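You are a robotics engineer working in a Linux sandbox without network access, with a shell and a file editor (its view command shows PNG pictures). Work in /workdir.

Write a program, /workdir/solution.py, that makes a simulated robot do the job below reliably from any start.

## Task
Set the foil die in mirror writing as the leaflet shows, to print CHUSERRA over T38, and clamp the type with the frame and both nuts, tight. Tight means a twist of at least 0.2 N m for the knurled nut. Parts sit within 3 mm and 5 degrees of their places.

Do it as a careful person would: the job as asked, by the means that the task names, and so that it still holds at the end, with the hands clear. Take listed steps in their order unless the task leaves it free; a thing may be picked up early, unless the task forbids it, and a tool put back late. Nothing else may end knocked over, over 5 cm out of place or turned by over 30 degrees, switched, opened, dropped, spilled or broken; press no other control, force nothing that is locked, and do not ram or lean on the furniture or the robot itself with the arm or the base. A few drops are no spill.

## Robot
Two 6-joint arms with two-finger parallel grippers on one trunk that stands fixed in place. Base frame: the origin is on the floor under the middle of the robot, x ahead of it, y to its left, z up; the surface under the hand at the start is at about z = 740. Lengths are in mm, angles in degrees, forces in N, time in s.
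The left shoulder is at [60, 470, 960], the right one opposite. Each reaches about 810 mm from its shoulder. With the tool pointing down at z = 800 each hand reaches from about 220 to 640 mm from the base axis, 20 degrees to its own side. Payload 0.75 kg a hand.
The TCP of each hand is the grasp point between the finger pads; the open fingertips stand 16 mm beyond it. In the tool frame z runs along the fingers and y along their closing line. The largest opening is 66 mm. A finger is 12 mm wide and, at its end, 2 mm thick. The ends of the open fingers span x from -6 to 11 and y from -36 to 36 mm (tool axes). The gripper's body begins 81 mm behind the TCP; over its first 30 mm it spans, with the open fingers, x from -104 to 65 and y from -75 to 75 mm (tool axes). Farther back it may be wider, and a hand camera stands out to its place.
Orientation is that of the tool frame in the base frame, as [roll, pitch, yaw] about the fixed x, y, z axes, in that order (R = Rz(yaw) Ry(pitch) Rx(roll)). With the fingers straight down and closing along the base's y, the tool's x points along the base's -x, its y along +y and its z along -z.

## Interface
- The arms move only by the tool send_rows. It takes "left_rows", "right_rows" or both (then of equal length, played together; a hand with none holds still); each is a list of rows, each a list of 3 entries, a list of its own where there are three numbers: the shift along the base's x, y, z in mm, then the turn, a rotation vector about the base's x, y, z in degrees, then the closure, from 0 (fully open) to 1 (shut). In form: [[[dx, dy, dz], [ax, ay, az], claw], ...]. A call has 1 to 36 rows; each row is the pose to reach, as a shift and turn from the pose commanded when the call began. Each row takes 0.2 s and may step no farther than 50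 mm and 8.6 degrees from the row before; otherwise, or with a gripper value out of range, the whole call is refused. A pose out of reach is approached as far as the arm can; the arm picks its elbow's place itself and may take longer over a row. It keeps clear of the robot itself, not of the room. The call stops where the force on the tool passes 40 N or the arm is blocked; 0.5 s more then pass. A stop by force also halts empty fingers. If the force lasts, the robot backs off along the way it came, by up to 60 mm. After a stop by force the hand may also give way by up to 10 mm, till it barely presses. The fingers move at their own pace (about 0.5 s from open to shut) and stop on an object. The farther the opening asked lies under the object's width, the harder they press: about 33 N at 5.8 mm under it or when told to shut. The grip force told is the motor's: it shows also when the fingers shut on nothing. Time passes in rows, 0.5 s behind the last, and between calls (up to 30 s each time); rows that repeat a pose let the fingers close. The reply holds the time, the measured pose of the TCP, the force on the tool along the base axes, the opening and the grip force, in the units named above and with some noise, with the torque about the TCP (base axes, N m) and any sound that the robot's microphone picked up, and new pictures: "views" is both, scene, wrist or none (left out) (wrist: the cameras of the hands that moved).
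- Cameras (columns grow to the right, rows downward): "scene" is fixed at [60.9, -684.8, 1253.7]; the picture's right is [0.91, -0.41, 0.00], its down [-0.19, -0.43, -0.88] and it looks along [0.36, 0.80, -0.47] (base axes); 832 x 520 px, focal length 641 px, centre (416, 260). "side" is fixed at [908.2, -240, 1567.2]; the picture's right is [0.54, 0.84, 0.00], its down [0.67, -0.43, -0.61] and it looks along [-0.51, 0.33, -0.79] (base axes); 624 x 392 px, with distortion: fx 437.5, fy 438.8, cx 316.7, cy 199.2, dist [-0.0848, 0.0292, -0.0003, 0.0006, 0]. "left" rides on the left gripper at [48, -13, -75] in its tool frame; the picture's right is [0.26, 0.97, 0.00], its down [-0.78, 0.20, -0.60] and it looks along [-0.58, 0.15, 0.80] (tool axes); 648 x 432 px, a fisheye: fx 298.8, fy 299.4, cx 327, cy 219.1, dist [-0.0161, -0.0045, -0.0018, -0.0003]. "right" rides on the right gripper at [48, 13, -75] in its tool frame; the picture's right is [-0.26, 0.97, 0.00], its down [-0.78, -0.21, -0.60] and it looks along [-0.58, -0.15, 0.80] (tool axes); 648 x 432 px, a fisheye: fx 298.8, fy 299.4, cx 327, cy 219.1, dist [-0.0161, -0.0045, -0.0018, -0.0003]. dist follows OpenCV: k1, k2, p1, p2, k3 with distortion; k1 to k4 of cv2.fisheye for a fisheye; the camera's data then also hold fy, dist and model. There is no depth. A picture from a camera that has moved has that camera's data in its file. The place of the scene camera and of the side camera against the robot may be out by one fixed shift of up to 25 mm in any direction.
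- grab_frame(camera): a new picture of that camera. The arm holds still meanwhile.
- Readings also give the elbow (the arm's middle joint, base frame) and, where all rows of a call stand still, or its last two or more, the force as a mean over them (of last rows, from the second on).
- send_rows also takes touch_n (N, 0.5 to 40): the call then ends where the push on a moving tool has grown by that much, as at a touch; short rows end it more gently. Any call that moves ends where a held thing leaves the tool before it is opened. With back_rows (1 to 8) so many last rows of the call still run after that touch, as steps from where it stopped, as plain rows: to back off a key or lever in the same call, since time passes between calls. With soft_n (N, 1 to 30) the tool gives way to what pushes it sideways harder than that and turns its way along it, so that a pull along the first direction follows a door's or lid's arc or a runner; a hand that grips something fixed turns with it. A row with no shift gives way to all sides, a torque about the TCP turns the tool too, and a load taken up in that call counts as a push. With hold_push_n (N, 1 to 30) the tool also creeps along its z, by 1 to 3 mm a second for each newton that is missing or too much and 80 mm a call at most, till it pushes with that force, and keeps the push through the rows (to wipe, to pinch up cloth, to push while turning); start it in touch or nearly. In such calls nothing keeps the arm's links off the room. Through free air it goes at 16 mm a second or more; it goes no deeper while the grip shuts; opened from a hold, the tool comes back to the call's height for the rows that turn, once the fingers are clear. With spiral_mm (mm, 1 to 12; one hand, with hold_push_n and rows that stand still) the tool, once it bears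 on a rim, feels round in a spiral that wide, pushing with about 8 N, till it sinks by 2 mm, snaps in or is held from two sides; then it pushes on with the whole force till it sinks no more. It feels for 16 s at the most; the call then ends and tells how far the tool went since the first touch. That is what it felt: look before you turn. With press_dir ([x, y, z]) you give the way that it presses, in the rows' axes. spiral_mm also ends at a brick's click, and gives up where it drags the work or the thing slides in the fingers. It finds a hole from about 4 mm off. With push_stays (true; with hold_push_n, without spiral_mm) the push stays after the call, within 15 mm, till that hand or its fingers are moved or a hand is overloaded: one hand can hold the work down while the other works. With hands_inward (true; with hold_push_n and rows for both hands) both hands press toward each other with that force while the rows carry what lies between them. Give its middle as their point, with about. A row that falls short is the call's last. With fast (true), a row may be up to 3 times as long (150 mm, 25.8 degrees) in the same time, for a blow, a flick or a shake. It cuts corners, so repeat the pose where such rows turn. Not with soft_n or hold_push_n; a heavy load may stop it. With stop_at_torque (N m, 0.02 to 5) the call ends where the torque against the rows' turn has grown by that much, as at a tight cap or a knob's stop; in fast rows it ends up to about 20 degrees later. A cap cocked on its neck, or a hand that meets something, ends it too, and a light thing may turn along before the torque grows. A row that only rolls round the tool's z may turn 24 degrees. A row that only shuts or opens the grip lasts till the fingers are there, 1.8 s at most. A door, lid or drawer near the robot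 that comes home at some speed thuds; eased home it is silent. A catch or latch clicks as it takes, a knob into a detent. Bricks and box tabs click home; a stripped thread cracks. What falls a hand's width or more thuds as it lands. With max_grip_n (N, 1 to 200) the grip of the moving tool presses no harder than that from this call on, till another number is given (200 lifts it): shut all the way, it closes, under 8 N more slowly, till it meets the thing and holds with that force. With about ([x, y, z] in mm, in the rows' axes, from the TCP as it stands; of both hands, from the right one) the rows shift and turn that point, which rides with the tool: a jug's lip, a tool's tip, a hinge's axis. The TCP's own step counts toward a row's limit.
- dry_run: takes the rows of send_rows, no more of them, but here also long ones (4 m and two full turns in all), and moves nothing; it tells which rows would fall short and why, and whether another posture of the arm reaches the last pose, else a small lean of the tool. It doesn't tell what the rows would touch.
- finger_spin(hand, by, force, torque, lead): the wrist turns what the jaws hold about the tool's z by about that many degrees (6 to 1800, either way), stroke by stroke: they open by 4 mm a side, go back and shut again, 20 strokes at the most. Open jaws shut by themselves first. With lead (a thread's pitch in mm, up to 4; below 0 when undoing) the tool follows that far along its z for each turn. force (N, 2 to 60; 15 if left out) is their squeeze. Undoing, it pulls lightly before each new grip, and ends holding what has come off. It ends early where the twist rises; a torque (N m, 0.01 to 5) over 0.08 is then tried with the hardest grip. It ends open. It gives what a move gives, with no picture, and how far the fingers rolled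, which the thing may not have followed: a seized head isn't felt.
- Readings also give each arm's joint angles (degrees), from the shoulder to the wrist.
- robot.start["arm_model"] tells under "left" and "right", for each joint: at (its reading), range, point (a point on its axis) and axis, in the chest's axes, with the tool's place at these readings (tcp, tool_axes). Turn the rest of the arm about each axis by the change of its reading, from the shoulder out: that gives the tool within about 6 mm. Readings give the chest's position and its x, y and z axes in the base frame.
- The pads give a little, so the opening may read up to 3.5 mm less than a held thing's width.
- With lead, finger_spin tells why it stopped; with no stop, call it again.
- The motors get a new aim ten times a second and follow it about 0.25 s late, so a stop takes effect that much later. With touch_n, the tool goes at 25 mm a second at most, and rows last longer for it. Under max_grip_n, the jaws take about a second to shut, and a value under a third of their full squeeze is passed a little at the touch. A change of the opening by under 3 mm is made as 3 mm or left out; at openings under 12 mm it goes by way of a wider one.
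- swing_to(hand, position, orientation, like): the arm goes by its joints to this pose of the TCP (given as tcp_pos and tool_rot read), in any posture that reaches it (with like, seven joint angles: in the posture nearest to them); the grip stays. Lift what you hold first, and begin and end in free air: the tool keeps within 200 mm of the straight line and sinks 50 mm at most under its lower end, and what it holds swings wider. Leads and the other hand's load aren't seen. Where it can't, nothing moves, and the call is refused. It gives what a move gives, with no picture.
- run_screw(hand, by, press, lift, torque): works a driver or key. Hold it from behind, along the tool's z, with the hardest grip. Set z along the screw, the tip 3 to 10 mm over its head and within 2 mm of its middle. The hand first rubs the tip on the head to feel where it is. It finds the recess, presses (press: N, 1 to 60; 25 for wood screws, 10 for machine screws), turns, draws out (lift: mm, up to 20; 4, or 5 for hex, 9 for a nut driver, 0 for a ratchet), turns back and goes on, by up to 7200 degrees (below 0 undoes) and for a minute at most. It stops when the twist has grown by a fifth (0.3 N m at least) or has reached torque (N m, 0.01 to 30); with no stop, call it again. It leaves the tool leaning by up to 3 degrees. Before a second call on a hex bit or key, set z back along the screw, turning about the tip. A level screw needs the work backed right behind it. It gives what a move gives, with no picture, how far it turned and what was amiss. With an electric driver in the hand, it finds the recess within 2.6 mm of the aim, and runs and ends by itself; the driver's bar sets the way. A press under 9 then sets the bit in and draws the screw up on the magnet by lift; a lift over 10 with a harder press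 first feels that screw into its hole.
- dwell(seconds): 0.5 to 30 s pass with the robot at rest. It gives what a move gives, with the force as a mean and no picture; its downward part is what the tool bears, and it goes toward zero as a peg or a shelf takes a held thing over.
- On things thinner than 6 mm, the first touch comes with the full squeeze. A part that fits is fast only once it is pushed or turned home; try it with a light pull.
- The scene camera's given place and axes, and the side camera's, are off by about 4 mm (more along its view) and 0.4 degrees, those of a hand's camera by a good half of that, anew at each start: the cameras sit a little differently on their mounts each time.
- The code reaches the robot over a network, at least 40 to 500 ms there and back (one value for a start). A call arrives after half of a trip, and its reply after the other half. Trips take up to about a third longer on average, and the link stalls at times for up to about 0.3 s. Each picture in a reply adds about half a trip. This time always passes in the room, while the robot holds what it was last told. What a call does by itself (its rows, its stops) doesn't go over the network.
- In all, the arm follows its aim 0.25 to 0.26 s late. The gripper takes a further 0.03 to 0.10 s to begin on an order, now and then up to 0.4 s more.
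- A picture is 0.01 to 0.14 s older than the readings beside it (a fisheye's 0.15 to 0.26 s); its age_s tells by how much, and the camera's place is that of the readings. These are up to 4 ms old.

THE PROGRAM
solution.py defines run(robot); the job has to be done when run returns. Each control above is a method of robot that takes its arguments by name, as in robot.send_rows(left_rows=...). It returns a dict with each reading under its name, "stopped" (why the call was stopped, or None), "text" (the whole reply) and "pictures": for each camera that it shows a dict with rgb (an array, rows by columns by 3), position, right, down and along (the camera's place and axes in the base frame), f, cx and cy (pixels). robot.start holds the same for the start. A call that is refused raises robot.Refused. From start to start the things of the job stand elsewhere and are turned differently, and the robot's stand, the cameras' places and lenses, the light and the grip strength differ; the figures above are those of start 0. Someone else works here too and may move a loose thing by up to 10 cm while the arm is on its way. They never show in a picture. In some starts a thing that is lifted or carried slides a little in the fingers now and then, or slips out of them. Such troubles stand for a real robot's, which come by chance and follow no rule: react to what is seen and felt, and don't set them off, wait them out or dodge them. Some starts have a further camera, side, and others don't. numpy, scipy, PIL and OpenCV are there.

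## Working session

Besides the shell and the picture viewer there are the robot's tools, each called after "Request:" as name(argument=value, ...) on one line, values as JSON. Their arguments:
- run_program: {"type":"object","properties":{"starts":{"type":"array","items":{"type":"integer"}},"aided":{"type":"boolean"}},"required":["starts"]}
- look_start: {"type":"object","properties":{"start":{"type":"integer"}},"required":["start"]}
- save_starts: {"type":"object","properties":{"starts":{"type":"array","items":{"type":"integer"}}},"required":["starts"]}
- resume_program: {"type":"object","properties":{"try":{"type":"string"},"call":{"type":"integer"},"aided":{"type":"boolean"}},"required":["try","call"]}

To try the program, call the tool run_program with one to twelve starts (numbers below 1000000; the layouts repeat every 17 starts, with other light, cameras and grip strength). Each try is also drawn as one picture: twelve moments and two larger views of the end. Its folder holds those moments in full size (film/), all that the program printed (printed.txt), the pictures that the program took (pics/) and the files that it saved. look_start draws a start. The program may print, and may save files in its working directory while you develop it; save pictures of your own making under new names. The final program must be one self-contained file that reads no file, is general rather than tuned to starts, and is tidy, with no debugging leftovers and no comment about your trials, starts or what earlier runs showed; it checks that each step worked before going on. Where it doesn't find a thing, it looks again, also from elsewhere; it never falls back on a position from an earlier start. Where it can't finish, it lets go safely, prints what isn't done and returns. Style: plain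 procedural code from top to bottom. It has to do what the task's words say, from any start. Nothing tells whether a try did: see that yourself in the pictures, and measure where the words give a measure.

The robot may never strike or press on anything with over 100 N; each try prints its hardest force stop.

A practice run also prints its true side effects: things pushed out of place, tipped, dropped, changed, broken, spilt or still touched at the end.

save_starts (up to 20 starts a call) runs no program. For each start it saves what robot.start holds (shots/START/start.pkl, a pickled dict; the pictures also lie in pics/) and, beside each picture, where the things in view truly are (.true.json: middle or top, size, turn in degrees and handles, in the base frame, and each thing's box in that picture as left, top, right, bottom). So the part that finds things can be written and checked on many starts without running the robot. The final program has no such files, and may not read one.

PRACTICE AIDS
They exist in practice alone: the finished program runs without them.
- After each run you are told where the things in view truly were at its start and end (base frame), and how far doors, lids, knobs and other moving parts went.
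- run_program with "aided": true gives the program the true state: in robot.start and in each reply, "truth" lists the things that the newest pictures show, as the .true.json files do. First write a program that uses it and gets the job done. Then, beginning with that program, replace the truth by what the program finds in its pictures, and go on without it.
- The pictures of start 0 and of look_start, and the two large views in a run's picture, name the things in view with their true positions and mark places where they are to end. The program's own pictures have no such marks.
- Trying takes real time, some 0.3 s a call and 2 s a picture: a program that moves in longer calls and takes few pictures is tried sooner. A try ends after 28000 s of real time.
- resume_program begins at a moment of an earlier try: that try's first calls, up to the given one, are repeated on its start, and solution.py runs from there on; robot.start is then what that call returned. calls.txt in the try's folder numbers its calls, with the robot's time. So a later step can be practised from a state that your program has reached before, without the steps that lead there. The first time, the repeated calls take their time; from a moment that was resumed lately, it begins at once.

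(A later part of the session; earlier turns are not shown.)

```bash
cd /workdir; cat p/55_find.py p/60_calibrate.py
```

```text
# ---------------------------------------------------------------- finding the things

LEVEL = [0.01, 0.01, 6, 3, 3, 0.01]
FREE = [5, 5, 6, 3, 3, 2]


def place(thing):
    """The middle of a thing."""
    return thing.pose[:3, 3] + thing.pose[:3, 2] * {"type": 13, "nut": 5}.get(thing.kind, 0)


def near(thing, distance):
    return [other for other in S.things if other is not thing and norm(place(other) - place(thing)) < distance]


def of_kind(*kinds):
    return [thing for thing in S.things if thing.kind in kinds]


def loose(*kinds):
    return [thing for thing in of_kind(*kinds) if not thing.seat]


def part_in(seat):
    return next((thing for thing in S.things if thing.seat is seat), None)


def riders(thing):
    """What sits in the holder goes with it."""
    return [other for other in S.things if other.seat and thing.kind == "holder"]


def set_pose(thing, pose):
    for rider in riders(thing):
        rider.pose = pose @ inverse(thing.pose) @ rider.pose
    thing.pose = pose


def ground(points, without=()):
    """The height of the table, mat or plate under some points."""
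    height = np.full(points.shape[:-1], TABLE)
    for thing in [S.mat] + [plate for plate in of_kind("holder", "frame") if plate not in without]:
        corner, local = thing.shape.points.max(0) - [1.5, 1.5, 0], apply(inverse(thing.pose), points)
        top = np.where(in_rows(local, 29), POCKET_FLOOR, HOLDER_TOP) if thing.kind == "holder" else corner[2]
        height = np.where((np.abs(local[..., :2]) < corner[:2]).all(-1), np.maximum(height, thing.pose[2, 3] + top), height)
    return height


def rested(poses, points):
    """The poses raised or lowered until the lowest of some points is on the ground."""
    points = apply(poses, points)
    return shift(0, 0, (ground(points) - points[..., 2]).max(-1)) @ poses


def top_view(views, channel, height, step):
    """The mean of a channel over all views, on a level grid round the mat; also the grid and how well it is seen."""
    x, y = np.meshgrid(np.arange(-156, 250, step), np.arange(-460, 460, step))
    points = apply(S.mat.pose, np.dstack([x, y, np.full(x.shape, height - MAT)]))
    total, weights = np.zeros(x.shape), np.full(x.shape, 1e-6)
    for view in views:
        spots, sight = project(view, points), view.pose[:3, 3] - points
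        weight = sample(view.clear, spots) * unit(sight)[..., 2] ** 2 * np.minimum(230 / norm(sight), 1) ** 2
        total, weights = total + weight * sample(getattr(view, channel), spots), weights + weight
    return np.float32(total / weights), points, weights


def views_of(views, spot, count, blockers=()):
    """The nearest views that show the surroundings of a spot."""
    corners = spot + np.stack(grid([-11, 11], [-11, 11], [-4, 9]), 1)
    shown = []
    for view in views:
        eye = view.pose[:3, 3]
        free = sample(view.clear, project(view, corners)) > 0.99
        for blocker in blockers:
            free &= ~hidden(eye, corners, blocker)
        if free.sum() >= 6 and norm(eye - spot) < 340:
            shown.append(view)
    return sorted(shown, key=lambda view: norm(view.pose[:3, 3] - spot))[:count]


def refit(thing, views, spread, reaches=(5, 3, 2, 2), **options):
    """Moves a thing onto its edges in the views. Tells the share of its edge points that agree."""
    parts = [thing] + [rider for rider in riders(thing) if rider.kind == "frame"]
    motion, share = fit(views, parts, spread, reaches, [other for other in near(thing, 150) if other not in parts], **options)
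    set_pose(thing, motion @ thing.pose)
    return share


def refit_from(poses, thing, views, spread, reaches=(5, 3, 2, 2), favour=0.0, **options):
    """Refits a thing from each of some poses and keeps the outcome where most edge points agree, with some favour for the first."""
    trials = []
    for pose in poses:
        set_pose(thing, pose)
        share = refit(thing, views, spread, reaches, **options)
        count = len(edge_misses(views[0], thing, [], 2)[0])
        trials.append((count * (share + (0 if trials else favour)), share, thing.pose))
    _, share, pose = best_of(trials)
    set_pose(thing, pose)
    return share


def slid(thing, view, spot, twist):
    """The pose that suits a view best, for a plate that may have slid a little and turned about a spot."""
    x, y, yaw = grid(*[np.arange(-span, span + 0.1, 1.25) for span in (10, 10, twist)])
    motions = shift(spot[0] + x, spot[1] + y, 0) @ turn(Z, yaw) @ shift(-spot[0], -spot[1], 0)
    return scan(view, [thing] + riders(thing), [view.arm.load] if view.arm.load else [], motions) @ thing.pose


def steel_patches(views, plate):
    """Poses of the holder or the frame, flat on the three steel patches in front of the leaflet that are most like it."""
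    length, width, top = plate.shape.points.max(0)
    steel, points, weights = top_view(views, "steel", MAT + top, 3)
    steel *= np.minimum(weights * 3, 1).astype(np.float32) * (ground(points, [plate] + riders(plate)) <= MAT)
    steel[:, -20:] = 0
    x, y = np.meshgrid(*[np.arange(-36, 37) * 3] * 2)
    candidates, poses = [], []
    for yaw in range(0, 180, 4):
        along, across = np.abs(np.moveaxis(np.dstack([x, y]) @ turn(Z, yaw)[:2, :2], -1, 0))
        pattern = np.where((along < length) & (across < width), 1, np.where((along < length + 12) & (across < width + 12), -0.8, 0))
        pattern[(plate.kind == "frame" or bool(riders(plate))) & (along < 60) & (np.abs(across - ROW_Y) < 9)] = 0
        match = cv2.filter2D(steel, -1, np.float32(pattern), borderType=cv2.BORDER_CONSTANT)
        candidates.append((match.max(), yaw, points.reshape(-1, 3)[match.argmax()]))
    for _, yaw, spot in sorted(candidates, key=lambda candidate: -candidate[0]):
        if all(norm(spot[:2] - pose[:2, 3]) > 25 for pose in poses):
            poses.append(shift(*spot[:2], MAT) @ turn(Z, yaw + heading(S.mat.pose)))
    return poses[:3]


def covered(views, kind, poses):
    """For each pose, the solid area that a thing would cover in the views less any other area, and the share that this makes."""
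    points, normals = apply(poses, SKINS[kind][:, :3]), SKINS[kind][:, 3:] @ np.swapaxes(poses[..., :3, :3], -1, -2)
    solid = whole = 0
    for view in views:
        area = np.maximum(np.sum(normals * unit(view.pose[:3, 3] - poses[..., None, :3, 3]), -1), 0)
        solid, whole = solid + np.sum(area * sample(view.solid, project(view, points)), -1), whole + area.sum(-1)
    return solid / len(views), solid / np.maximum(whole, 1)


def bred(poses, rate, shake, count):
    """The best pose after some rounds of keeping the best few and shaking them, ever less, by a turn and a level shift."""
    chance = np.random.default_rng(0)
    for size in (1, 0.7, 0.5, 0.3):
        poses = np.repeat(poses[np.argsort(-rate(poses))[:count]], 20, 0)
        steps = chance.normal(0, size, (len(poses), 5)) * shake * (np.arange(len(poses)) % 20 > 0)[:, None]
        poses[:, :3, :3] = Rotation.from_rotvec(steps[:, :3], degrees=True).as_matrix() @ poses[:, :3, :3]
        poses[:, :2, 3] += steps[:, 3:]
    return poses[rate(poses).argmax()]


def propped_frames(views):
    """Poses of the frame, fallen on other things near its last place, that cover the most steel which is not the holder's."""
    views, chart = views_of(views, place(S.frame) + 35 * UP, 5), room_without(S.frame).tight
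    for view in views:
        holder = painted(view, corners(S.holder), 2) & ~painted(view, [box for thing in riders(S.holder) for box in corners(thing)])
        view.solid = np.where(holder, np.minimum(view.steel, 0.1), view.steel)
    lying_on = lambda poses: shift(0, 0, -headroom(chart, poses, SKINS["frame"][:, :3] - 8 * UP)) @ poses
    rate = lambda poses: covered(views, "frame", lying_on(poses))[0]
    found, chance = [], np.random.default_rng(0)
    for sector in range(0, 360, 30) if views else ():
        x, y, yaw, pitch, roll = chance.uniform(-1, 1, (5, 1500)) * np.c_[[90, 90, 15, 30, 40]]
        poses = shift(x, y, 0) @ shift(*place(S.frame)) @ turn(Z, sector + yaw) @ turn(Y, pitch) @ turn(X, roll)
        for shake in ([9, 9, 8, 10, 10], [4, 4, 3, 3, 3]):
            poses = bred(poses, rate, shake, 12)[None]
        found.append((rate(poses)[0], lying_on(poses)[0]))
    return [pose for _, pose in sorted(found, key=lambda entry: -entry[0])[:4]]


def find_plate(views, plate):
    """Moves the holder or the frame to the steel whose edges suit it best. Tells whether any does."""
    spread, found = LEVEL if plate.kind == "holder" else FREE, [(0.5, False, plate.pose)]
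    facing = plate.pose[:3, 0] * bool(riders(plate))
    for pose in steel_patches(views, plate) + (propped_frames(views) if plate is S.frame else []):
        shown = views_of(views, pose[:3, 3] + 10 * UP, 4)
        for end in (0, 180) if shown else ():
            set_pose(plate, pose @ turn(Z, end))
            starts = [plate.pose, slid(plate, shown[0], pose[:3, 3], 5)]
            refit_from(starts, plate, shown, spread, (10, 7, 5, 3))
            found.append((refit(plate, shown, spread) + 0.04 * plate.pose[:3, 0] @ facing, True, plate.pose))
    _, there, pose = best_of(found)
    set_pose(plate, pose)
    return there


def mark_solids(view):
    """Rates each pixel from -1 to 1 as part of a type or nut: it is brass, or it hides the mat. Black and white say little."""
    rows, columns = np.indices(view.brass.shape)[:, 1::3, 1::3]
    floor, low, high = (ground(at_height(view, np.dstack([columns, rows]), height)) for height in (MAT, MAT + 10, MAT + HOLDER_TOP))
    mat = cv2.erode(np.uint8((floor == MAT) & (low <= MAT) & (high <= MAT)), np.ones((3, 3)))
    mat = cv2.resize(mat, view.brass.shape[::-1], interpolation=cv2.INTER_NEAREST) > 0
    unsure = np.where(view.bright < 75, 0, np.where(view.bright > 235, -0.4, -1))
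    off_mat = cv2.morphologyEx(np.float32(np.maximum(view.brass, unsure)), cv2.MORPH_CLOSE, cv2.getStructuringElement(cv2.MORPH_ELLIPSE, (9, 9)))
    view.solid = np.float16(np.where(mat, np.maximum(view.brass, np.clip((-view.blue - 0.26) / 0.1, -1, 1)), off_mat) * view.clear)


def find_body(views, spot, further_views):
    """The type or nut, standing, lying or leaning on the mat's edge, that suits the brass at a spot best."""
    local = apply(inverse(S.mat.pose), spot[None])[0]
    beyond = np.abs(local[:2]) - MAT_SIZE / 2
    outward = S.mat.pose[:3, beyond.argmax()] * np.sign(local[beyond.argmax()])
    leaning = nudged(np.eye(4), np.r_[np.cross([0, 0, 1], outward) * 28, 0, 0, 0])
    yaws = turn(Z, np.arange(0, 360, 20))
    postures = [("type", yaws[:9], 0), ("type", yaws @ turn(Y, 90), 0), ("type", yaws @ turn(X, 102.5), 0),
                ("type", yaws[:9] @ turn(X, 180), 0), ("nut", yaws[:1], 0), ("nut", yaws[:9] @ turn(X, 90), 0)]
    if abs(beyond.max() - 4) < 22:
        postures += [("type", leaning @ yaws[:9], 1), ("nut", leaning[None], 1)]
    x, y = grid(np.arange(-9, 10, 4.5), np.arange(-9, 10, 4.5))
    found = []
    for kind, turns, tipped in postures:
        shape, middle = (TYPE_SHAPES[None], 13) if kind == "type" else (NUT_SHAPE, 5)
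        on_ground = lambda poses: rested(poses @ shift(0, 0, -middle), shape.points[::3])
        rate = lambda poses: covered(views, kind, on_ground(poses))[0] - 1e4 * tipped * (lean(poses) < 18)
        poses = (shift(spot[0] + x, spot[1] + y, spot[2])[:, None] @ turns).reshape(-1, 4, 4)
        pose = on_ground(bred(poses, rate, [6 * tipped, 6 * tipped, 9, 2, 2], 6)[None])
        (area,), (cover,) = covered(views, kind, pose)
        found.append((area, Record(kind=kind, shape=shape, pose=pose[0], glyph=None, seat=None, examined=False, tipped=tipped, cover=cover)))
    found = sorted(found, key=lambda entry: -entry[0])
    rivals = []
    for area, body in found:
        if area > 0.8 * found[0][0] and found[0][1].cover > 0.45:
            settle(body, views)
            if body.kind == "type":
                read_face(body, further_views)
            rivals.append((area / 1000 + settle(body, views) + 0.1 * bool(body.glyph) - 0.04 * body.tipped, body))
    return best_of(rivals, (0, None))[1]


def levelled(pose, height):
    return shift(pose[0, 3], pose[1, 3], height) @ turn(Z, heading(pose))


def settle(body, views):
    """Refines the pose of a type or nut that stands or lies still. The mat's edge tips it clearly or not at all."""
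    if body.tipped and lean(body.pose) < 15:
        body.tipped, body.pose = False, levelled(body.pose, ground(place(body)[None])[0])
    return refit(body, views[:3], FREE if body.tipped else [0.01, 0.01, 8, 3, 3, 0.2], (4, 3, 2, 2), pivot=place(body))


def match_face(guess, view, glyphs, reach=12):
    """The glyph that a type near a pose shows best: how well, by how much better than the next, which, and the type's pose."""
    x, y = np.meshgrid(np.arange(0.125 - reach, reach, 0.25), -np.arange(0.125 - reach, reach, 0.25))
    scores = {}
    for yaw in (-8, -6, -4, -2, 0, 2, 4, 6, 8):
        pose = guess @ turn(Z, yaw)
        points = apply(pose, np.dstack([x, y, np.full(x.shape, TYPE_HEIGHT)]))
        face = sample(view.rgb, project(view, points))[..., :2].mean(2)
        for glyph in glyphs:
            for flip in (0, 2):
                _, score, _, (column, row) = cv2.minMaxLoc(cv2.matchTemplate(face, np.rot90(GLYPHS[glyph], flip).copy(), cv2.TM_CCOEFF_NORMED))
                if score > scores.get((glyph, flip), [-1])[0]:
                    height, width = GLYPHS[glyph].shape
                    middle = shift((column + width / 2) / 4 - reach, reach - (row + height / 2) / 4, 0)
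                    scores[glyph, flip] = score, pose @ middle @ turn(Z, 90 * flip)
    (glyph, _), (score, pose) = max(scores.items(), key=lambda entry: entry[1][0])
    return score, score - max([entry[0] for (other, _), entry in scores.items() if other != glyph], default=0), glyph, pose


def read_face(body, views):
    """Names a type by its face, if the views show that clearly."""
    top = apply(body.pose, np.array([[0, 0, TYPE_HEIGHT]]))[0]
    clarity = lambda view: unit(view.pose[:3, 3] - top) @ body.pose[:3, 2] / norm(view.pose[:3, 3] - top)
    facing = [view for view in views_of(views, top - [0, 0, 3], 9) if unit(view.pose[:3, 3] - top) @ body.pose[:3, 2] > 0.55]
    readings = [match_face(body.pose, view, WIDTHS) for view in sorted(facing, key=clarity)[-2:]]
    score, lead, glyph, pose = best_of(readings, (0, 0, None, None))
    if score > 0.8 and lead > 0.03:
        body.glyph, body.shape, body.pose = glyph, TYPE_SHAPES[glyph], pose


def brass_spots(views):
    """Places where all views agree that there is brass, the clearest first."""
    spots, fixtures = [], chart_heights(fixed_solids())
    for height in (TABLE + 7, MAT + 7, MAT + 20, MAT + 31):
        brass, points, weights = top_view(views, "solid", height, 2)
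        brass = np.minimum(brass, top_view(views, "brass", height, 2)[0] + 0.9)
        brass = cv2.GaussianBlur(brass * (weights > 0.1) - np.float32(weights <= 0.1), (0, 0), 2)
        possible = (np.abs(height - 15 - ground(points)) < 15) & (mapped(fixtures, points) < height)
        peaks = (brass == cv2.dilate(brass, np.ones((9, 9)))) & (brass > 0.3) & possible
        spots += zip(brass[peaks], points[peaks])
    return [spot for _, spot in sorted(spots, key=lambda entry: -entry[0])]


def explained(spot, views):
    """Whether the brass seen at a spot belongs to things that are known."""
    bodies = of_kind("type", "nut")
    behind = [any(norm(np.cross(place(body) - spot, unit(view.pose[:3, 3] - spot))) < 15 for body in bodies) for view in views]
    return all(behind) or any(norm((place(body) - spot)[:2]) < 17 for body in bodies)


def find_bodies(views, wanted=lambda spot: True):
    """Adds the types and nuts that the views show and that are not yet known, and gives them."""
    count = len(S.things)
    for view in views:
        mark_solids(view)
    for spot in filter(wanted, brass_spots(views)):
        shown = views_of(views, spot, 4, of_kind("holder") if ground(spot[None])[0] <= MAT else ())
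        body = None if not shown or explained(spot, shown) else find_body(shown, spot, views)
        if body and not [other for other in near(body, 13) if other.kind in ("type", "nut")]:
            S.things.append(body)
    return S.things[count:]


# ---------------------------------------------------------------- the mat and the arms' errors

# The ways in which an arm may be off, each at its likely size: six joints, the shoulder's place, two tilts of the camera.
ERROR_MODES = np.diag([0.35, 0.25, 0.3, 2.5, 1.5, 2.5, 2, 1.6, 1.6, 0.15, 0.15])
ERROR_MODES[3, 0], ERROR_MODES[4, 6] = -0.75, 5.5
FINGER_EDGES = np.array([[(6.5, 0.2, 16.4), (-1.9, 0.2, 16.4)], [(8, 3.2, 16.4), (16.3, 19.7, -24)], [(-1.9, 0.2, 16.4), (-20.8, 5.4, -37)]])


def find_mat_roughly(views):
    """The place of the rectangle that covers the most blue and the least else."""
    x, y = np.meshgrid(np.arange(100, 900, 8.0), np.arange(-640, 640, 8.0), indexing="ij")
    votes = np.zeros(x.shape, np.float32)
    for view in views:
        points = np.dstack([x, y, np.full(x.shape, MAT)])
        blue = np.where((view.blue > -0.13) & (view.bright > 30), 1, -0.6).astype(np.float32)
        votes += sample(blue * view.clear, project(view, points)) * unit(view.pose[:3, 3] - points)[..., 2] ** 2
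    best = cv2.boxFilter(votes, -1, tuple((MAT_SIZE[::-1] / 8).astype(int)), borderType=cv2.BORDER_CONSTANT).argmax()
    return shift(x.flat[best], y.flat[best], MAT)


def mat_rim(view):
    """Sight lines, in the camera's axes, to points where the blue mat meets the table."""
    mask = cv2.morphologyEx(((view.blue > -0.16) & (view.bright > 15)).astype(np.uint8), cv2.MORPH_OPEN, np.ones((5, 5)))
    spots, normals = [np.zeros((0, 2))], [np.zeros((0, 2))]
    for contour in cv2.findContours(mask, cv2.RETR_EXTERNAL, cv2.CHAIN_APPROX_NONE)[0]:
        if cv2.contourArea(contour) > 1500:
            path = contour[:, 0].astype(float)
            along = unit(np.roll(path, -4, 0) - np.roll(path, 4, 0))
            spots.append(path[::5])
            normals.append(along[::5, ::-1] * [-1, 1])
    spots, normals = np.concatenate(spots), np.concatenate(normals)
    steps = np.arange(-3, 5.1, 0.5)
    across = spots[:, None] + normals[:, None] * steps[:, None]
    grey = sample(light(view), across) @ [0.3, 0.6, 0.1]
    good = ((sample(view.clear, across).min(1) > 0.99) & (grey[:, -1] > 2.5 * grey[:, 0]) & (sample(view.blue, across[:, 0]) > -0.1)
            & (sample(view.blue, across[:, -1]) < -0.28) & (sample(view.steel, across[:, -1]) < 0))
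    share = np.clip((grey - grey[:, :1]) / np.maximum(grey[:, -1:] - grey[:, :1], 0.01), 0, 1)
    offset = steps[-1] + 0.25 - share.sum(1) * 0.5
    return rays(view, (spots + normals * offset[:, None])[good]) @ view.pose[:3, :3]


def rim_misses(camera, sights, mat):
    """By how many milliradians the sight lines miss the mat's outline."""
    local = inverse(mat) @ camera
    ray = np.einsum("...ij,...j->...i", local[..., :3, :3], sights)
    drop = np.maximum(-ray[:, 2], 0.15)
    misses = []
    for height in (0, TABLE - MAT):
        spot = local[..., :2, 3] + ray[:, :2] * ((local[..., 2, 3] - height) / drop)[:, None]
        misses.append((np.abs(spot) - MAT_SIZE / 2).max(1))
    return np.minimum(*misses) * 1000 * drop**1.5 / local[..., 2, 3]


def set_errors(values):
    for arm, own in zip(S.arms, values.reshape(2, -1) @ ERROR_MODES):
        arm.error = own[:9]
        arm.mount = nudged(shift(0, 0, 16), np.r_[own[9:], 0, 0, 0, 0]) @ shift(0, 0, -16) @ arm.plain_mount


def cameras(views):
    return np.concatenate([true_pose(arm, np.array([view.q for view in views if view.arm is arm])) @ arm.mount for arm in S.arms])


def calibrate_roughly(views):
    """Finds the mat's pose and the arms' errors from the mat's rim. The views come sorted by arm."""
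    start, rims = S.mat.pose, [mat_rim(view) for view in views]

    def misses(values, scale):
        S.mat.pose = start @ shift(values[0], values[1], 0) @ turn(Z, values[2])
        set_errors(values[3:])
        miss = rim_misses(np.repeat(cameras(views), [len(rim) for rim in rims], 0), np.concatenate(rims), S.mat.pose) / scale
        return np.r_[np.sign(miss) * np.sqrt(np.log1p(miss**2)) / 2, values[2] / 3, values[3:]]

    values = np.zeros(3 + 2 * len(ERROR_MODES))
    for scale in (60, 20, 8, 4):
        values = least_squares(misses, values, args=(scale,), x_scale="jac", max_nfev=12).x
    misses(values, 1)
    S.errors = values[3:]


def calibrate(views):
    """Refines the arms' errors together with the places of the mat and the known things. The views come sorted by arm."""
    count, things = len(S.errors), [S.mat] + S.things
    for reach in (4, 3, 2, 2):
        trials = []
        for values in S.errors + np.r_[np.eye(count) / 100, np.zeros((1, count))]:
            set_errors(values)
            trials.append(cameras(views))
        effects = np.array([difference(trial, trials[-1]) * 100 for trial in trials[:-1]])
        normal = np.diag(np.r_[np.ones(count), np.full(3 * len(things), 0.02)])
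        pull = np.r_[-S.errors, np.zeros(3 * len(things))]
        for view, pose, effect in zip(views, trials[-1], effects.swapaxes(0, 1)):
            view.pose, rows = pose, []
            for index, thing in enumerate(things):
                points, misses, slopes, weights = edge_misses(view, thing, S.things, reach)
                row = np.zeros((len(points), len(pull) + 2))
                row[:, :count] = -np.c_[np.radians(np.cross(points - pose[:3, 3], slopes)), slopes] @ effect.T
                row[:, count + 3 * index:][:, :3] = np.c_[np.radians(np.cross(points - thing.pose[:3, 3], slopes))[:, 2], slopes[:, :2]]
                row[:, -2:] = np.c_[misses, weights / (1 + (misses * 3 / reach) ** 2) / reach**2]
                rows.append(row)
            slopes, misses, trust = np.split(np.concatenate(rows), [-2, -1], 1)
            normal += slopes.T @ (slopes * trust)
            pull += (slopes * trust * misses).sum(0)
        step = np.linalg.solve(normal, pull)
        S.errors = S.errors + step[:count]
        for thing, (spin, x, y) in zip(things, step[count:].reshape(-1, 3)):
            thing.pose = nudged(thing.pose, np.array([0, 0, spin, x, y, 0]))
    set_errors(S.errors)
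    for view, pose in zip(views, cameras(views)):
        view.pose = pose


def fit_mount(arm, views):
    """Finds how the camera sits on the hand, from the open fingers' outline in the mean of many pictures."""
    view = Record(**vars(views[0]))
    view.pose, view.clear = arm.mount, np.ones_like(view.clear)
    view.rgb = np.uint8(np.rint(np.mean([one.rgb for one in views], 0, np.float32)))
    shape = new_shape(on_both_fingers(FINGER_EDGES, WIDEST), [], 1.5)
    spots = project(view, shape.points)
    normals = unit(project(view, shape.points + shape.along) - spots)[:, ::-1] * [-2, 2]
    shifts = np.stack(grid(*[np.arange(-9, 9.1)] * 3), 1)
    spots, shade = project(view, shape.points + shifts[:, None]), np.sqrt(light(view).mean(-1))
    best = np.abs(sample(shade, spots + normals) - sample(shade, spots - normals)).sum(1).argmax()
    fingers = Record(shape=shape, pose=shift(*shifts[best]))
    motion, _ = fit([view], [fingers], [0.1, 0.1, 0.1, 2, 2, 2], (4, 2, 2), pivot=arm.mount[:3, 3])
    arm.mount = arm.plain_mount = inverse(motion @ fingers.pose) @ arm.mount
```

```bash
cd /workdir; cat p/62_room.py p/65_plan.py p/70_look.py
```

```text
# ---------------------------------------------------------------- keeping clear of things

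CELL = 1.5
# Room left for the brush, the sandals and the leaflet behind the mat: middle, yaw, half length and width, height.
BEHIND_MAT = [(179, -48, -82, 75, 24, 42), (189, -308, -87, 128, 45, 78), (330, -330, 0, 90, 170, 80), (400, 30, 0, 142, 200, 250)]
ROBOT_MOUNT = [(190, -700, 700, 852), (175, 350, 590, 1000), (175, -590, -350, 1000)]  # front edge, sides, top
FINGER_POINTS = np.array([(x, y, z) for z in (16.4, 13, 9, 4, -2, -10) for y in (1.8 - 0.1 * z, 9.7 - 0.41 * z)
                          for x in np.linspace(0.355 * z - 7.7, 9.8 - 0.2 * z, 3 if z > 5 else 4)])
KNUCKLE_POINTS = np.array([(x, 9.7 - 0.41 * z, z) for z in (-20, -34, -50) for x in (0.355 * z - 7.7, 0, 9.8 - 0.3 * z)])
BODY_POINTS = np.array([(x, y, z) for x, across, z in ((65, 22, -78), (45, 30, -72), (22, 75, -81), (-22, 75, -81), (-50, 22, -81),
                                                       (-75, 22, -83), (-104, 22, -90), (-90, 22, -125), (50, 30, -130),
                                                       (-30, 30, -165), (30, 30, -165), (-30, 30, -215), (30, 30, -215))
                        for y in np.linspace(-across, across, across // 9 + 1)])


def corners(thing):
    """The eight corners of each box of a thing."""
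    return apply(thing.pose, thing.shape.boxes[:, np.stack(grid([0, 1], [0, 1], [0, 1]), 1), [0, 1, 2]])


def cells(points):
    return (points[..., :2] + [0, 750]) / CELL


def mapped(chart, points):
    column, row = np.moveaxis(np.rint(cells(points)).astype(int), -1, 0)
    return chart[np.clip(row, 0, len(chart) - 1), np.clip(column, 0, chart.shape[1] - 1)]


def chart_heights(solids):
    heights = np.full((1000, 660), TABLE, np.float32)
    for solid in sorted(solids, key=lambda solid: solid[:, 2].max()):
        cv2.fillConvexPoly(heights, cv2.convexHull(np.int32(cells(solid) * 8)), solid[:, 2].max(), shift=3)
    return heights


def fixed_solids():
    """The tops of the robot's mount and of the things behind the mat."""
    return [rectangle(*size)[:, 0] for size in ROBOT_MOUNT] + [
        apply(S.mat.pose @ shift(x, y, TABLE - MAT) @ turn(Z, yaw), rectangle(length, -width, width, height)[:, 0])
        for x, y, yaw, length, width, height in BEHIND_MAT]


def room_without(*things):
    """Charts of the heights of all other things, widened by three margins, and of the distance from them on the mat."""
    solids = [solid for thing in [S.mat] + S.things if thing not in things for solid in corners(thing)]
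    heights = chart_heights(solids + fixed_solids())
    tight, roomy, wide = (cv2.dilate(heights, cv2.getStructuringElement(cv2.MORPH_ELLIPSE, (size, size))) for size in (3, 7, 15))
    free = (np.abs(heights - MAT) < 1) & (chart_heights(S.reserved) == TABLE)
    return Record(tight=tight, roomy=roomy, wide=wide, gap=cv2.distanceTransform(np.uint8(free), cv2.DIST_L2, 5) * CELL)


def headroom(chart, tools, points):
    """How far the lowest of some points of the hand stays above what is under it."""
    points = apply(tools, points)
    return (points[..., 2] - mapped(chart, points)).min(-1)


def spread(points, widths):
    """Points of a finger on both fingers, for jaws of any array of openings."""
    both = np.concatenate([points, points * [1, -1, 1]])
    return both + np.sign(both * [0, 1, 0]) * np.asarray(widths)[..., None, None] / 2


def effort(arm, tools, widths, room):
    """How awkward tool poses are for an arm; infinite where it cannot get there or the hand would hit something."""
    tilt, span = 180 - lean(tools), norm(wrist(arm, tools) - arm.error[6:])
    cost = np.where((tilt < 56) & (span < REACH), (tilt / 30) ** 2 + (np.maximum(span - 550, 0) / 30) ** 2, np.inf)
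    which = np.isfinite(cost)
    _, shoulder, elbow, roll, pitch, spin = np.abs(joints_for(arm, tools[which]).T)
    usable = (shoulder < 66) & (elbow < 160) & (roll < 100) & (pitch > 20) & (pitch < 116) & (spin < 163)
    cost[which] += np.where(usable, (spin / 170) ** 4 + np.maximum(35 - pitch, 0) / 15, np.inf)
    which = np.isfinite(cost)
    tools, widths = tools[which], np.broadcast_to(widths, cost.shape)[which]
    fingers, knuckles = spread(FINGER_POINTS, widths), spread(KNUCKLE_POINTS, widths)
    tight, roomy, wide = np.inf, headroom(room.roomy, tools, fingers), np.inf
    for way_in in (tools, tools @ shift(0, 0, -18)):
        tight = np.minimum(tight, headroom(room.tight, way_in, fingers))
        wide = np.min(np.broadcast_arrays(wide, headroom(room.wide, way_in, BODY_POINTS), headroom(room.roomy, way_in, knuckles)), 0)
    cost[which] += np.where((tight > 0.7) & (wide > 5), np.clip(2.5 - tight, 0, 2) / 2 + (roomy < 0.7) + np.maximum(15 - wide, 0) / 10, np.inf)
    return cost


def clearance(arm, tools, room):
    """How far the hand and its load stay above everything."""
    points = [spread(FINGER_POINTS, opening(arm)), spread(KNUCKLE_POINTS, opening(arm)), BODY_POINTS]
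    if arm.load:
        points.append(apply(arm.hold, arm.load.shape.points[::5]))
    return headroom(room.wide, tools, np.concatenate(points))


def raised(arm, pose, height):
    return within_reach(arm, shift(0, 0, max(height - pose[2, 3], 0)) @ pose, REACH + 8)


def travel(arm, pose, **options):
    """Goes up, across at the lowest height that is clear, and down to a tool pose. The other arm first makes way."""
    for other in S.arms:
        if other is not arm:
            park(other)
    if arm.astray:
        anchor(arm, arm.goal)
    room = room_without(arm.load)
    for height in MAT + np.array([85, 110, 140, 180]):
        start, end = raised(arm, arm.goal, height), raised(arm, pose, height)
        across = sweep(arm, start, end)
        if clearance(arm, true_pose(arm, across), room).min() > 14:
            break
    up = [line(arm, arm.goal, start, 12)] if arm.goal[2, 3] < height - 1 else []
    down = [line(arm, end, pose, 12)] if pose[2, 3] < height - 1 else []
    arm.parked = False
    follow(arm, np.concatenate(up + [across] + down), **options)


def parking_pose(arm):
    return shift(330, 450 * arm.side, 950) @ DOWN


def park(arm):
    if not arm.parked:
        travel(arm, parking_pose(arm))
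        arm.parked = True


# ---------------------------------------------------------------- choosing grips and places

PAD = np.array([2.3, 0, 14])  # where the finger pads touch, in the tool frame
PLAY = 10.0  # how much wider than a thing the jaws open
REGRIP = 3.0  # the cost of setting a thing down on its way
# Ways to come at a grip when room or reach is short: spun or canted against the faces, or with less play; and their costs.
MAKESHIFTS = ([(0, 0, PLAY, 0), (0, 0, 6, 1.5)] + [(spin, 0, PLAY + 2, abs(spin) / 8) for spin in (-22, -11, 11, 22)]
              + [(0, cant, PLAY + 2, 2.5) for cant in (-15, 15)])
UPRIGHT = np.eye(4)[None]
ROCKING = np.r_[UPRIGHT, turn(X, np.array([-22, -11, 11, 22])), turn(Y, np.array([-7, 7]))]  # a type let go so comes upright
LYING = np.r_[turn(Y, np.array([-90, 90])), turn(X, np.array([-102.5, 102.5]))]


def grips_on(thing):
    """All ways to hold a thing: the tool's poses in the thing's frame, the widths gripped and the costs.

    An upright type is held off its middle, so that the fingers keep clear of its neighbour in the row.
    """
    if thing.kind == "type":
        ways = [(0, (0, 19) if lying(thing) else (-2, 20.5), 16, 0, 100), (90, (0, 15), WIDTHS.get(thing.glyph, 14), 0, 140)]
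        ways += [] if standing(thing) else [(0, (0, 4.5), 24, 100, 150)]
    elif thing.kind == "nut":
        ways = [(yaw, (0, 5), NUT_WIDTH, 0, 90 if lying(thing) else 50) for yaw in range(0, 180, 30)]
    else:
        ways = [(0, (0, 4.2), width, 0, 40) for width in (60, 18.4)]
    grips = [(shift(x, 0, z) @ turn(Z, yaw + end) @ DOWN @ turn(Y, tilt) @ shift(*-PAD - [0, 0, back]), width, back / 4)
             for yaw, (x, z), width, least, most in ways for end in (0, 180)
             for tilt in range(-most, most + 1, 10) if abs(tilt) >= least for back in (0, 2)]
    return [np.array(column) for column in zip(*grips)]


def askew(tools, spin, cant):
    """Tool poses turned about the pads: spun about the upright, then canted about the tool's x."""
    pads = tools @ shift(*PAD)
    return placed(turn(Z, spin) @ pads, pads[..., :3, 3]) @ turn(X, cant) @ shift(*-PAD)


def efforts(tools, widths, room):
    """The effort of tool poses for the left arm and, behind those along the last axis, for the right arm."""
    return np.concatenate([effort(arm, tools, np.minimum(widths, WIDEST), room) for arm in S.arms], -1)


def place_efforts(places, grips, widths, room):
    """The effort of setting a thing down at each of some places, with each arm and grip."""
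    return np.concatenate([efforts(some[:, None] @ grips, widths + PLAY, room) for some in np.array_split(places, len(places) // 50 + 1)])


def easiest(costs, choices):
    """The arm and the choice with the lowest of some efforts."""
    arm, index = divmod(costs.argmin(), len(choices))
    return S.arms[arm], choices[index]


def free_places(thing, postures, step, room):
    """Poses of a thing on free parts of the mat, and their costs."""
    x, y, yaw = grid(np.arange(-96, 97, step), np.arange(-288, 289, step), np.arange(0, 360, 30))
    postures = shift(0, 0, -apply(postures, thing.shape.points)[..., 2].min(1)) @ postures
    poses = ((S.mat.pose @ shift(x, y, 0) @ turn(Z, yaw))[:, None] @ postures).reshape(-1, 4, 4)
    gap = mapped(room.gap, apply(poses, thing.shape.points[::7])).min(1)
    cost = np.maximum(25 - gap, 0) / 12 + norm(poses[:, :3, 3] - place(thing)) / 500 + lean(poses) % 90 / 12
    return poses[gap > 9], cost[gap > 9]


def standing(thing):
    return lean(thing.pose) < 8


def lying(thing):
    return lean(thing.pose) > 45


def seat_efforts(seat, grips, widths, room):
    """The effort of putting a part into its seat with each arm and grip. The hand had better not lean over a neighbour."""
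    cost = efforts(S.holder.pose @ seat.ways[:, :, None] @ grips, widths + PLAY, room).mean(1).min(0)
    leaning = seat.shyness * np.maximum(-grips[:, 0, 2] - 0.1, 0)
    return cost + np.tile(np.where((widths == seat.width) & (lean(grips) > 179 - seat.tilt), leaning, np.inf), 2)


def plan_move(thing, seat, without=()):
    """The next move on the easiest way of a thing into its seat or, with no seat, to a free place, upright; or None."""
    room, seat = room_without(thing, *without), None if lying(thing) else seat
    grips, widths, extra = grips_on(thing)
    picks = np.array([efforts(askew(thing.pose @ grips, spin, cant), widths + play, room) + np.tile(extra + cost * (widths / 16) ** 2, 2)
                      for spin, cant, play, cost in MAKESHIFTS])
    pick, extra = picks.min(0), np.tile(extra, 2)
    if np.isinf(pick.min()):
        return None
    if seat:
        places, left = np.zeros((0, 4, 4)), np.zeros(0)
        finish = seat_efforts(seat, grips, widths, room)
    else:
        places, left = free_places(thing, ROCKING, 48, room) if lying(thing) else free_places(thing, UPRIGHT, 24, room)
        finish = np.min(place_efforts(places, grips, widths, room) + left[:, None], 0, initial=np.inf)
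    to_go = finish
    if (pick + finish).min() > REGRIP + 2:
        stops, costs = free_places(thing, LYING, 48, room) if lying(thing) else free_places(thing, UPRIGHT, 24, room)
        holding = place_efforts(stops, grips, widths, room)
        for _ in range(2):
            onward = costs + REGRIP + (holding + extra + to_go).min(1)
            to_go = np.minimum(finish, np.min(holding + onward[:, None], 0, initial=np.inf))
        places, left = np.r_[places, stops], np.r_[left, onward]
    best = (pick + to_go).argmin()
    if np.isinf(pick + to_go)[best]:
        return None
    spin, cant, play, _ = MAKESHIFTS[picks[:, best].argmin()]
    arm, index = easiest(pick + to_go, range(len(grips)))
    twist = inverse(thing.pose @ grips[index]) @ askew(thing.pose @ grips[index], spin, cant)
    return Record(arm=arm, grip=grips[index], twist=twist, width=widths[index], jaws=min(widths[index] + play, WIDEST),
                  seat=seat if finish[best] <= to_go[best] else None, places=places, left=left)


def best_place(arm, plan):
    """Of the planned places, the one that suits the way in which the thing now lies in the fingers."""
    room = room_without(arm.load)
    crowded = mapped(room.gap, apply(plan.places, arm.load.shape.points[::7])).min(1) < 9
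    for grip in (inverse(arm.hold), plan.grip):
        cost = effort(arm, plan.places @ grip, min(plan.width + PLAY, WIDEST), room) + plan.left + np.where(crowded, np.inf, 0)
        if np.isfinite(cost).any():
            return plan.places[cost.argmin()]
    return None


# ---------------------------------------------------------------- looking around

# Tool poses for the survey, in the mat's frame and for the left arm: place, yaw, tilt.
SURVEY = [(-70, 270, 200, 0, 0), (-30, 260, 130, 0, 30), (-20, 130, 135, -20, -25), (30, 200, 130, 45, 30), (30, 260, 130, 45, 30),
          (-30, 200, 130, 90, 30), (-30, 80, 130, 90, 30), (30, 20, 130, 90, 30), (30, 140, 130, -135, 30),
          (-30, 260, 130, -135, 30), (30, 260, 130, -90, 30), (0, 290, 135, -90, 10)]


def look(arm, pose, margin=3):
    travel(arm, pose, views="wrist")
    return new_view(arm, margin)


def survey(margin=3):
    """Views of the whole mat and the table round it, first with the left arm, then with the right."""
    views = []
    for arm in S.arms:
        set_jaws(arm, WIDEST)
        for x, y, z, yaw, tilt in SURVEY:
            pose = within_reach(arm, S.mat.pose @ shift(x, y * arm.side, z) @ turn(Z, yaw * arm.side) @ DOWN @ turn(Y, tilt), 565)
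            if np.isfinite(effort(arm, pose[None], WIDEST, room_without())[0]):
                with suppress(Mishap):
                    views.append(look(arm, pose, margin))
    return views


def get_bearings():
    """Finds the mat, and from it the errors of the arms and cameras. Gives the views of the survey."""
    views = []
    for arm in S.arms:
        arm.mount = inverse(tool_pose(arm)) @ given_pose(S.reply["pictures"][arm.name])
        views.append(new_view(arm, 10))
    for arm in S.arms:
        anchor(arm, parking_pose(arm))
    for arm in S.arms:
        follow(arm, sweep(arm, arm.goal, shift(380, 200 * arm.side, 1000) @ DOWN @ turn(Y, 10)), views="wrist")
        views.append(new_view(arm, 10))
        follow(arm, sweep(arm, arm.goal, parking_pose(arm)))
    S.mat = Record(kind="mat", shape=MAT_SHAPE, pose=find_mat_roughly(views))
    views = sorted(views + survey(10), key=lambda view: -view.arm.side)
    for arm in S.arms:
        park(arm)
        fit_mount(arm, [view for view in views if view.arm is arm])
    for view, pose in zip(views, cameras(views)):
        view.pose = pose
        view.clear = clear_of_fingers(view, 4)
    calibrate_roughly(views)
    calibrate(views)
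    for arm in S.arms:
        arm.goal = tool_pose(arm)
    return views


def close_views(spot, count):
    """Takes views of a spot one by one, from near by and from different sides, by the arm that gets there best."""
    yaw, tilt, back = grid(np.arange(0, 360, 20), [-35, -20, 0, 15, 30], [75, 115])
    poses = shift(*spot) @ turn(Z, yaw) @ DOWN @ turn(Y, tilt) @ shift(-12, 0, -back)
    costs = efforts(poses, WIDEST, room_without()).reshape(2, -1) + ((tilt - 20) / 25) ** 2 + (back - 75) / 15
    arm, cost = S.arms[costs.min(1).argmin()], costs[costs.min(1).argmin()]
    eyes = (poses @ arm.mount)[:, :3, 3]
    for _ in range(count if np.isfinite(cost).any() else 0):
        best = cost.argmin()
        yield look(arm, poses[best])
        cost = cost + 12 * np.exp(-(norm(eyes - eyes[best]) / 60) ** 2)


def forget(*things):
    S.things = [thing for thing in S.things if thing not in things]


def around(spot, distance):
    return lambda other: norm((other - spot)[:2]) < distance


def locate(plate, views):
    """Finds the holder or the frame in some views or, failing that, in a new survey."""
    forget(plate)
    for _ in range(3):
        if views and find_plate(views, plate):
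            S.things.append(plate)
            return
        views = survey()
    raise Unfinished("the " + plate.kind + " was not found")


def examine(spot):
    """Finds out anew, from close views, which types and nuts there are at a spot. Tells whether there are any."""
    views = list(close_views(spot, 3))
    forget(*[body for body in loose("type", "nut") if around(spot, 20)(place(body))])
    found = find_bodies(views, around(spot, 35))
    for body in found:
        body.examined = True
    return bool(found)


def clear_up(views, wanted=lambda spot: True):
    """Finds the types and nuts in some views, then takes a close look at all that stays doubtful. Tells if there were any."""
    count = len(S.things)
    doubtful = [place(body) for body in find_bodies(views, wanted) if not standing(body) or body.kind == "type" and not body.glyph]
    for spot in filter(wanted, brass_spots(views)):
        if not explained(spot, views_of(views, spot, 4)) and not any(map(around(spot, 30), doubtful)):
            doubtful.append(spot)
    for spot in sorted(doubtful, key=lambda spot: spot[1])[:10]:
        examine(spot)
    return len(S.things) > count


def search(spot):
    """Looks over the table from near by, beginning round a spot, until a type or nut turns up that was not known."""
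    x, y = grid([-120, 0, 120], np.arange(-360, 361, 120))
    places = apply(S.mat.pose, np.c_[x, y, np.full(len(x), 10)])
    for centre in [spot, *sorted(places, key=lambda other: norm(other - spot))]:
        if clear_up(list(close_views(centre + 40 * UP, 2)), around(centre, 130)):
            return True
    return False
```

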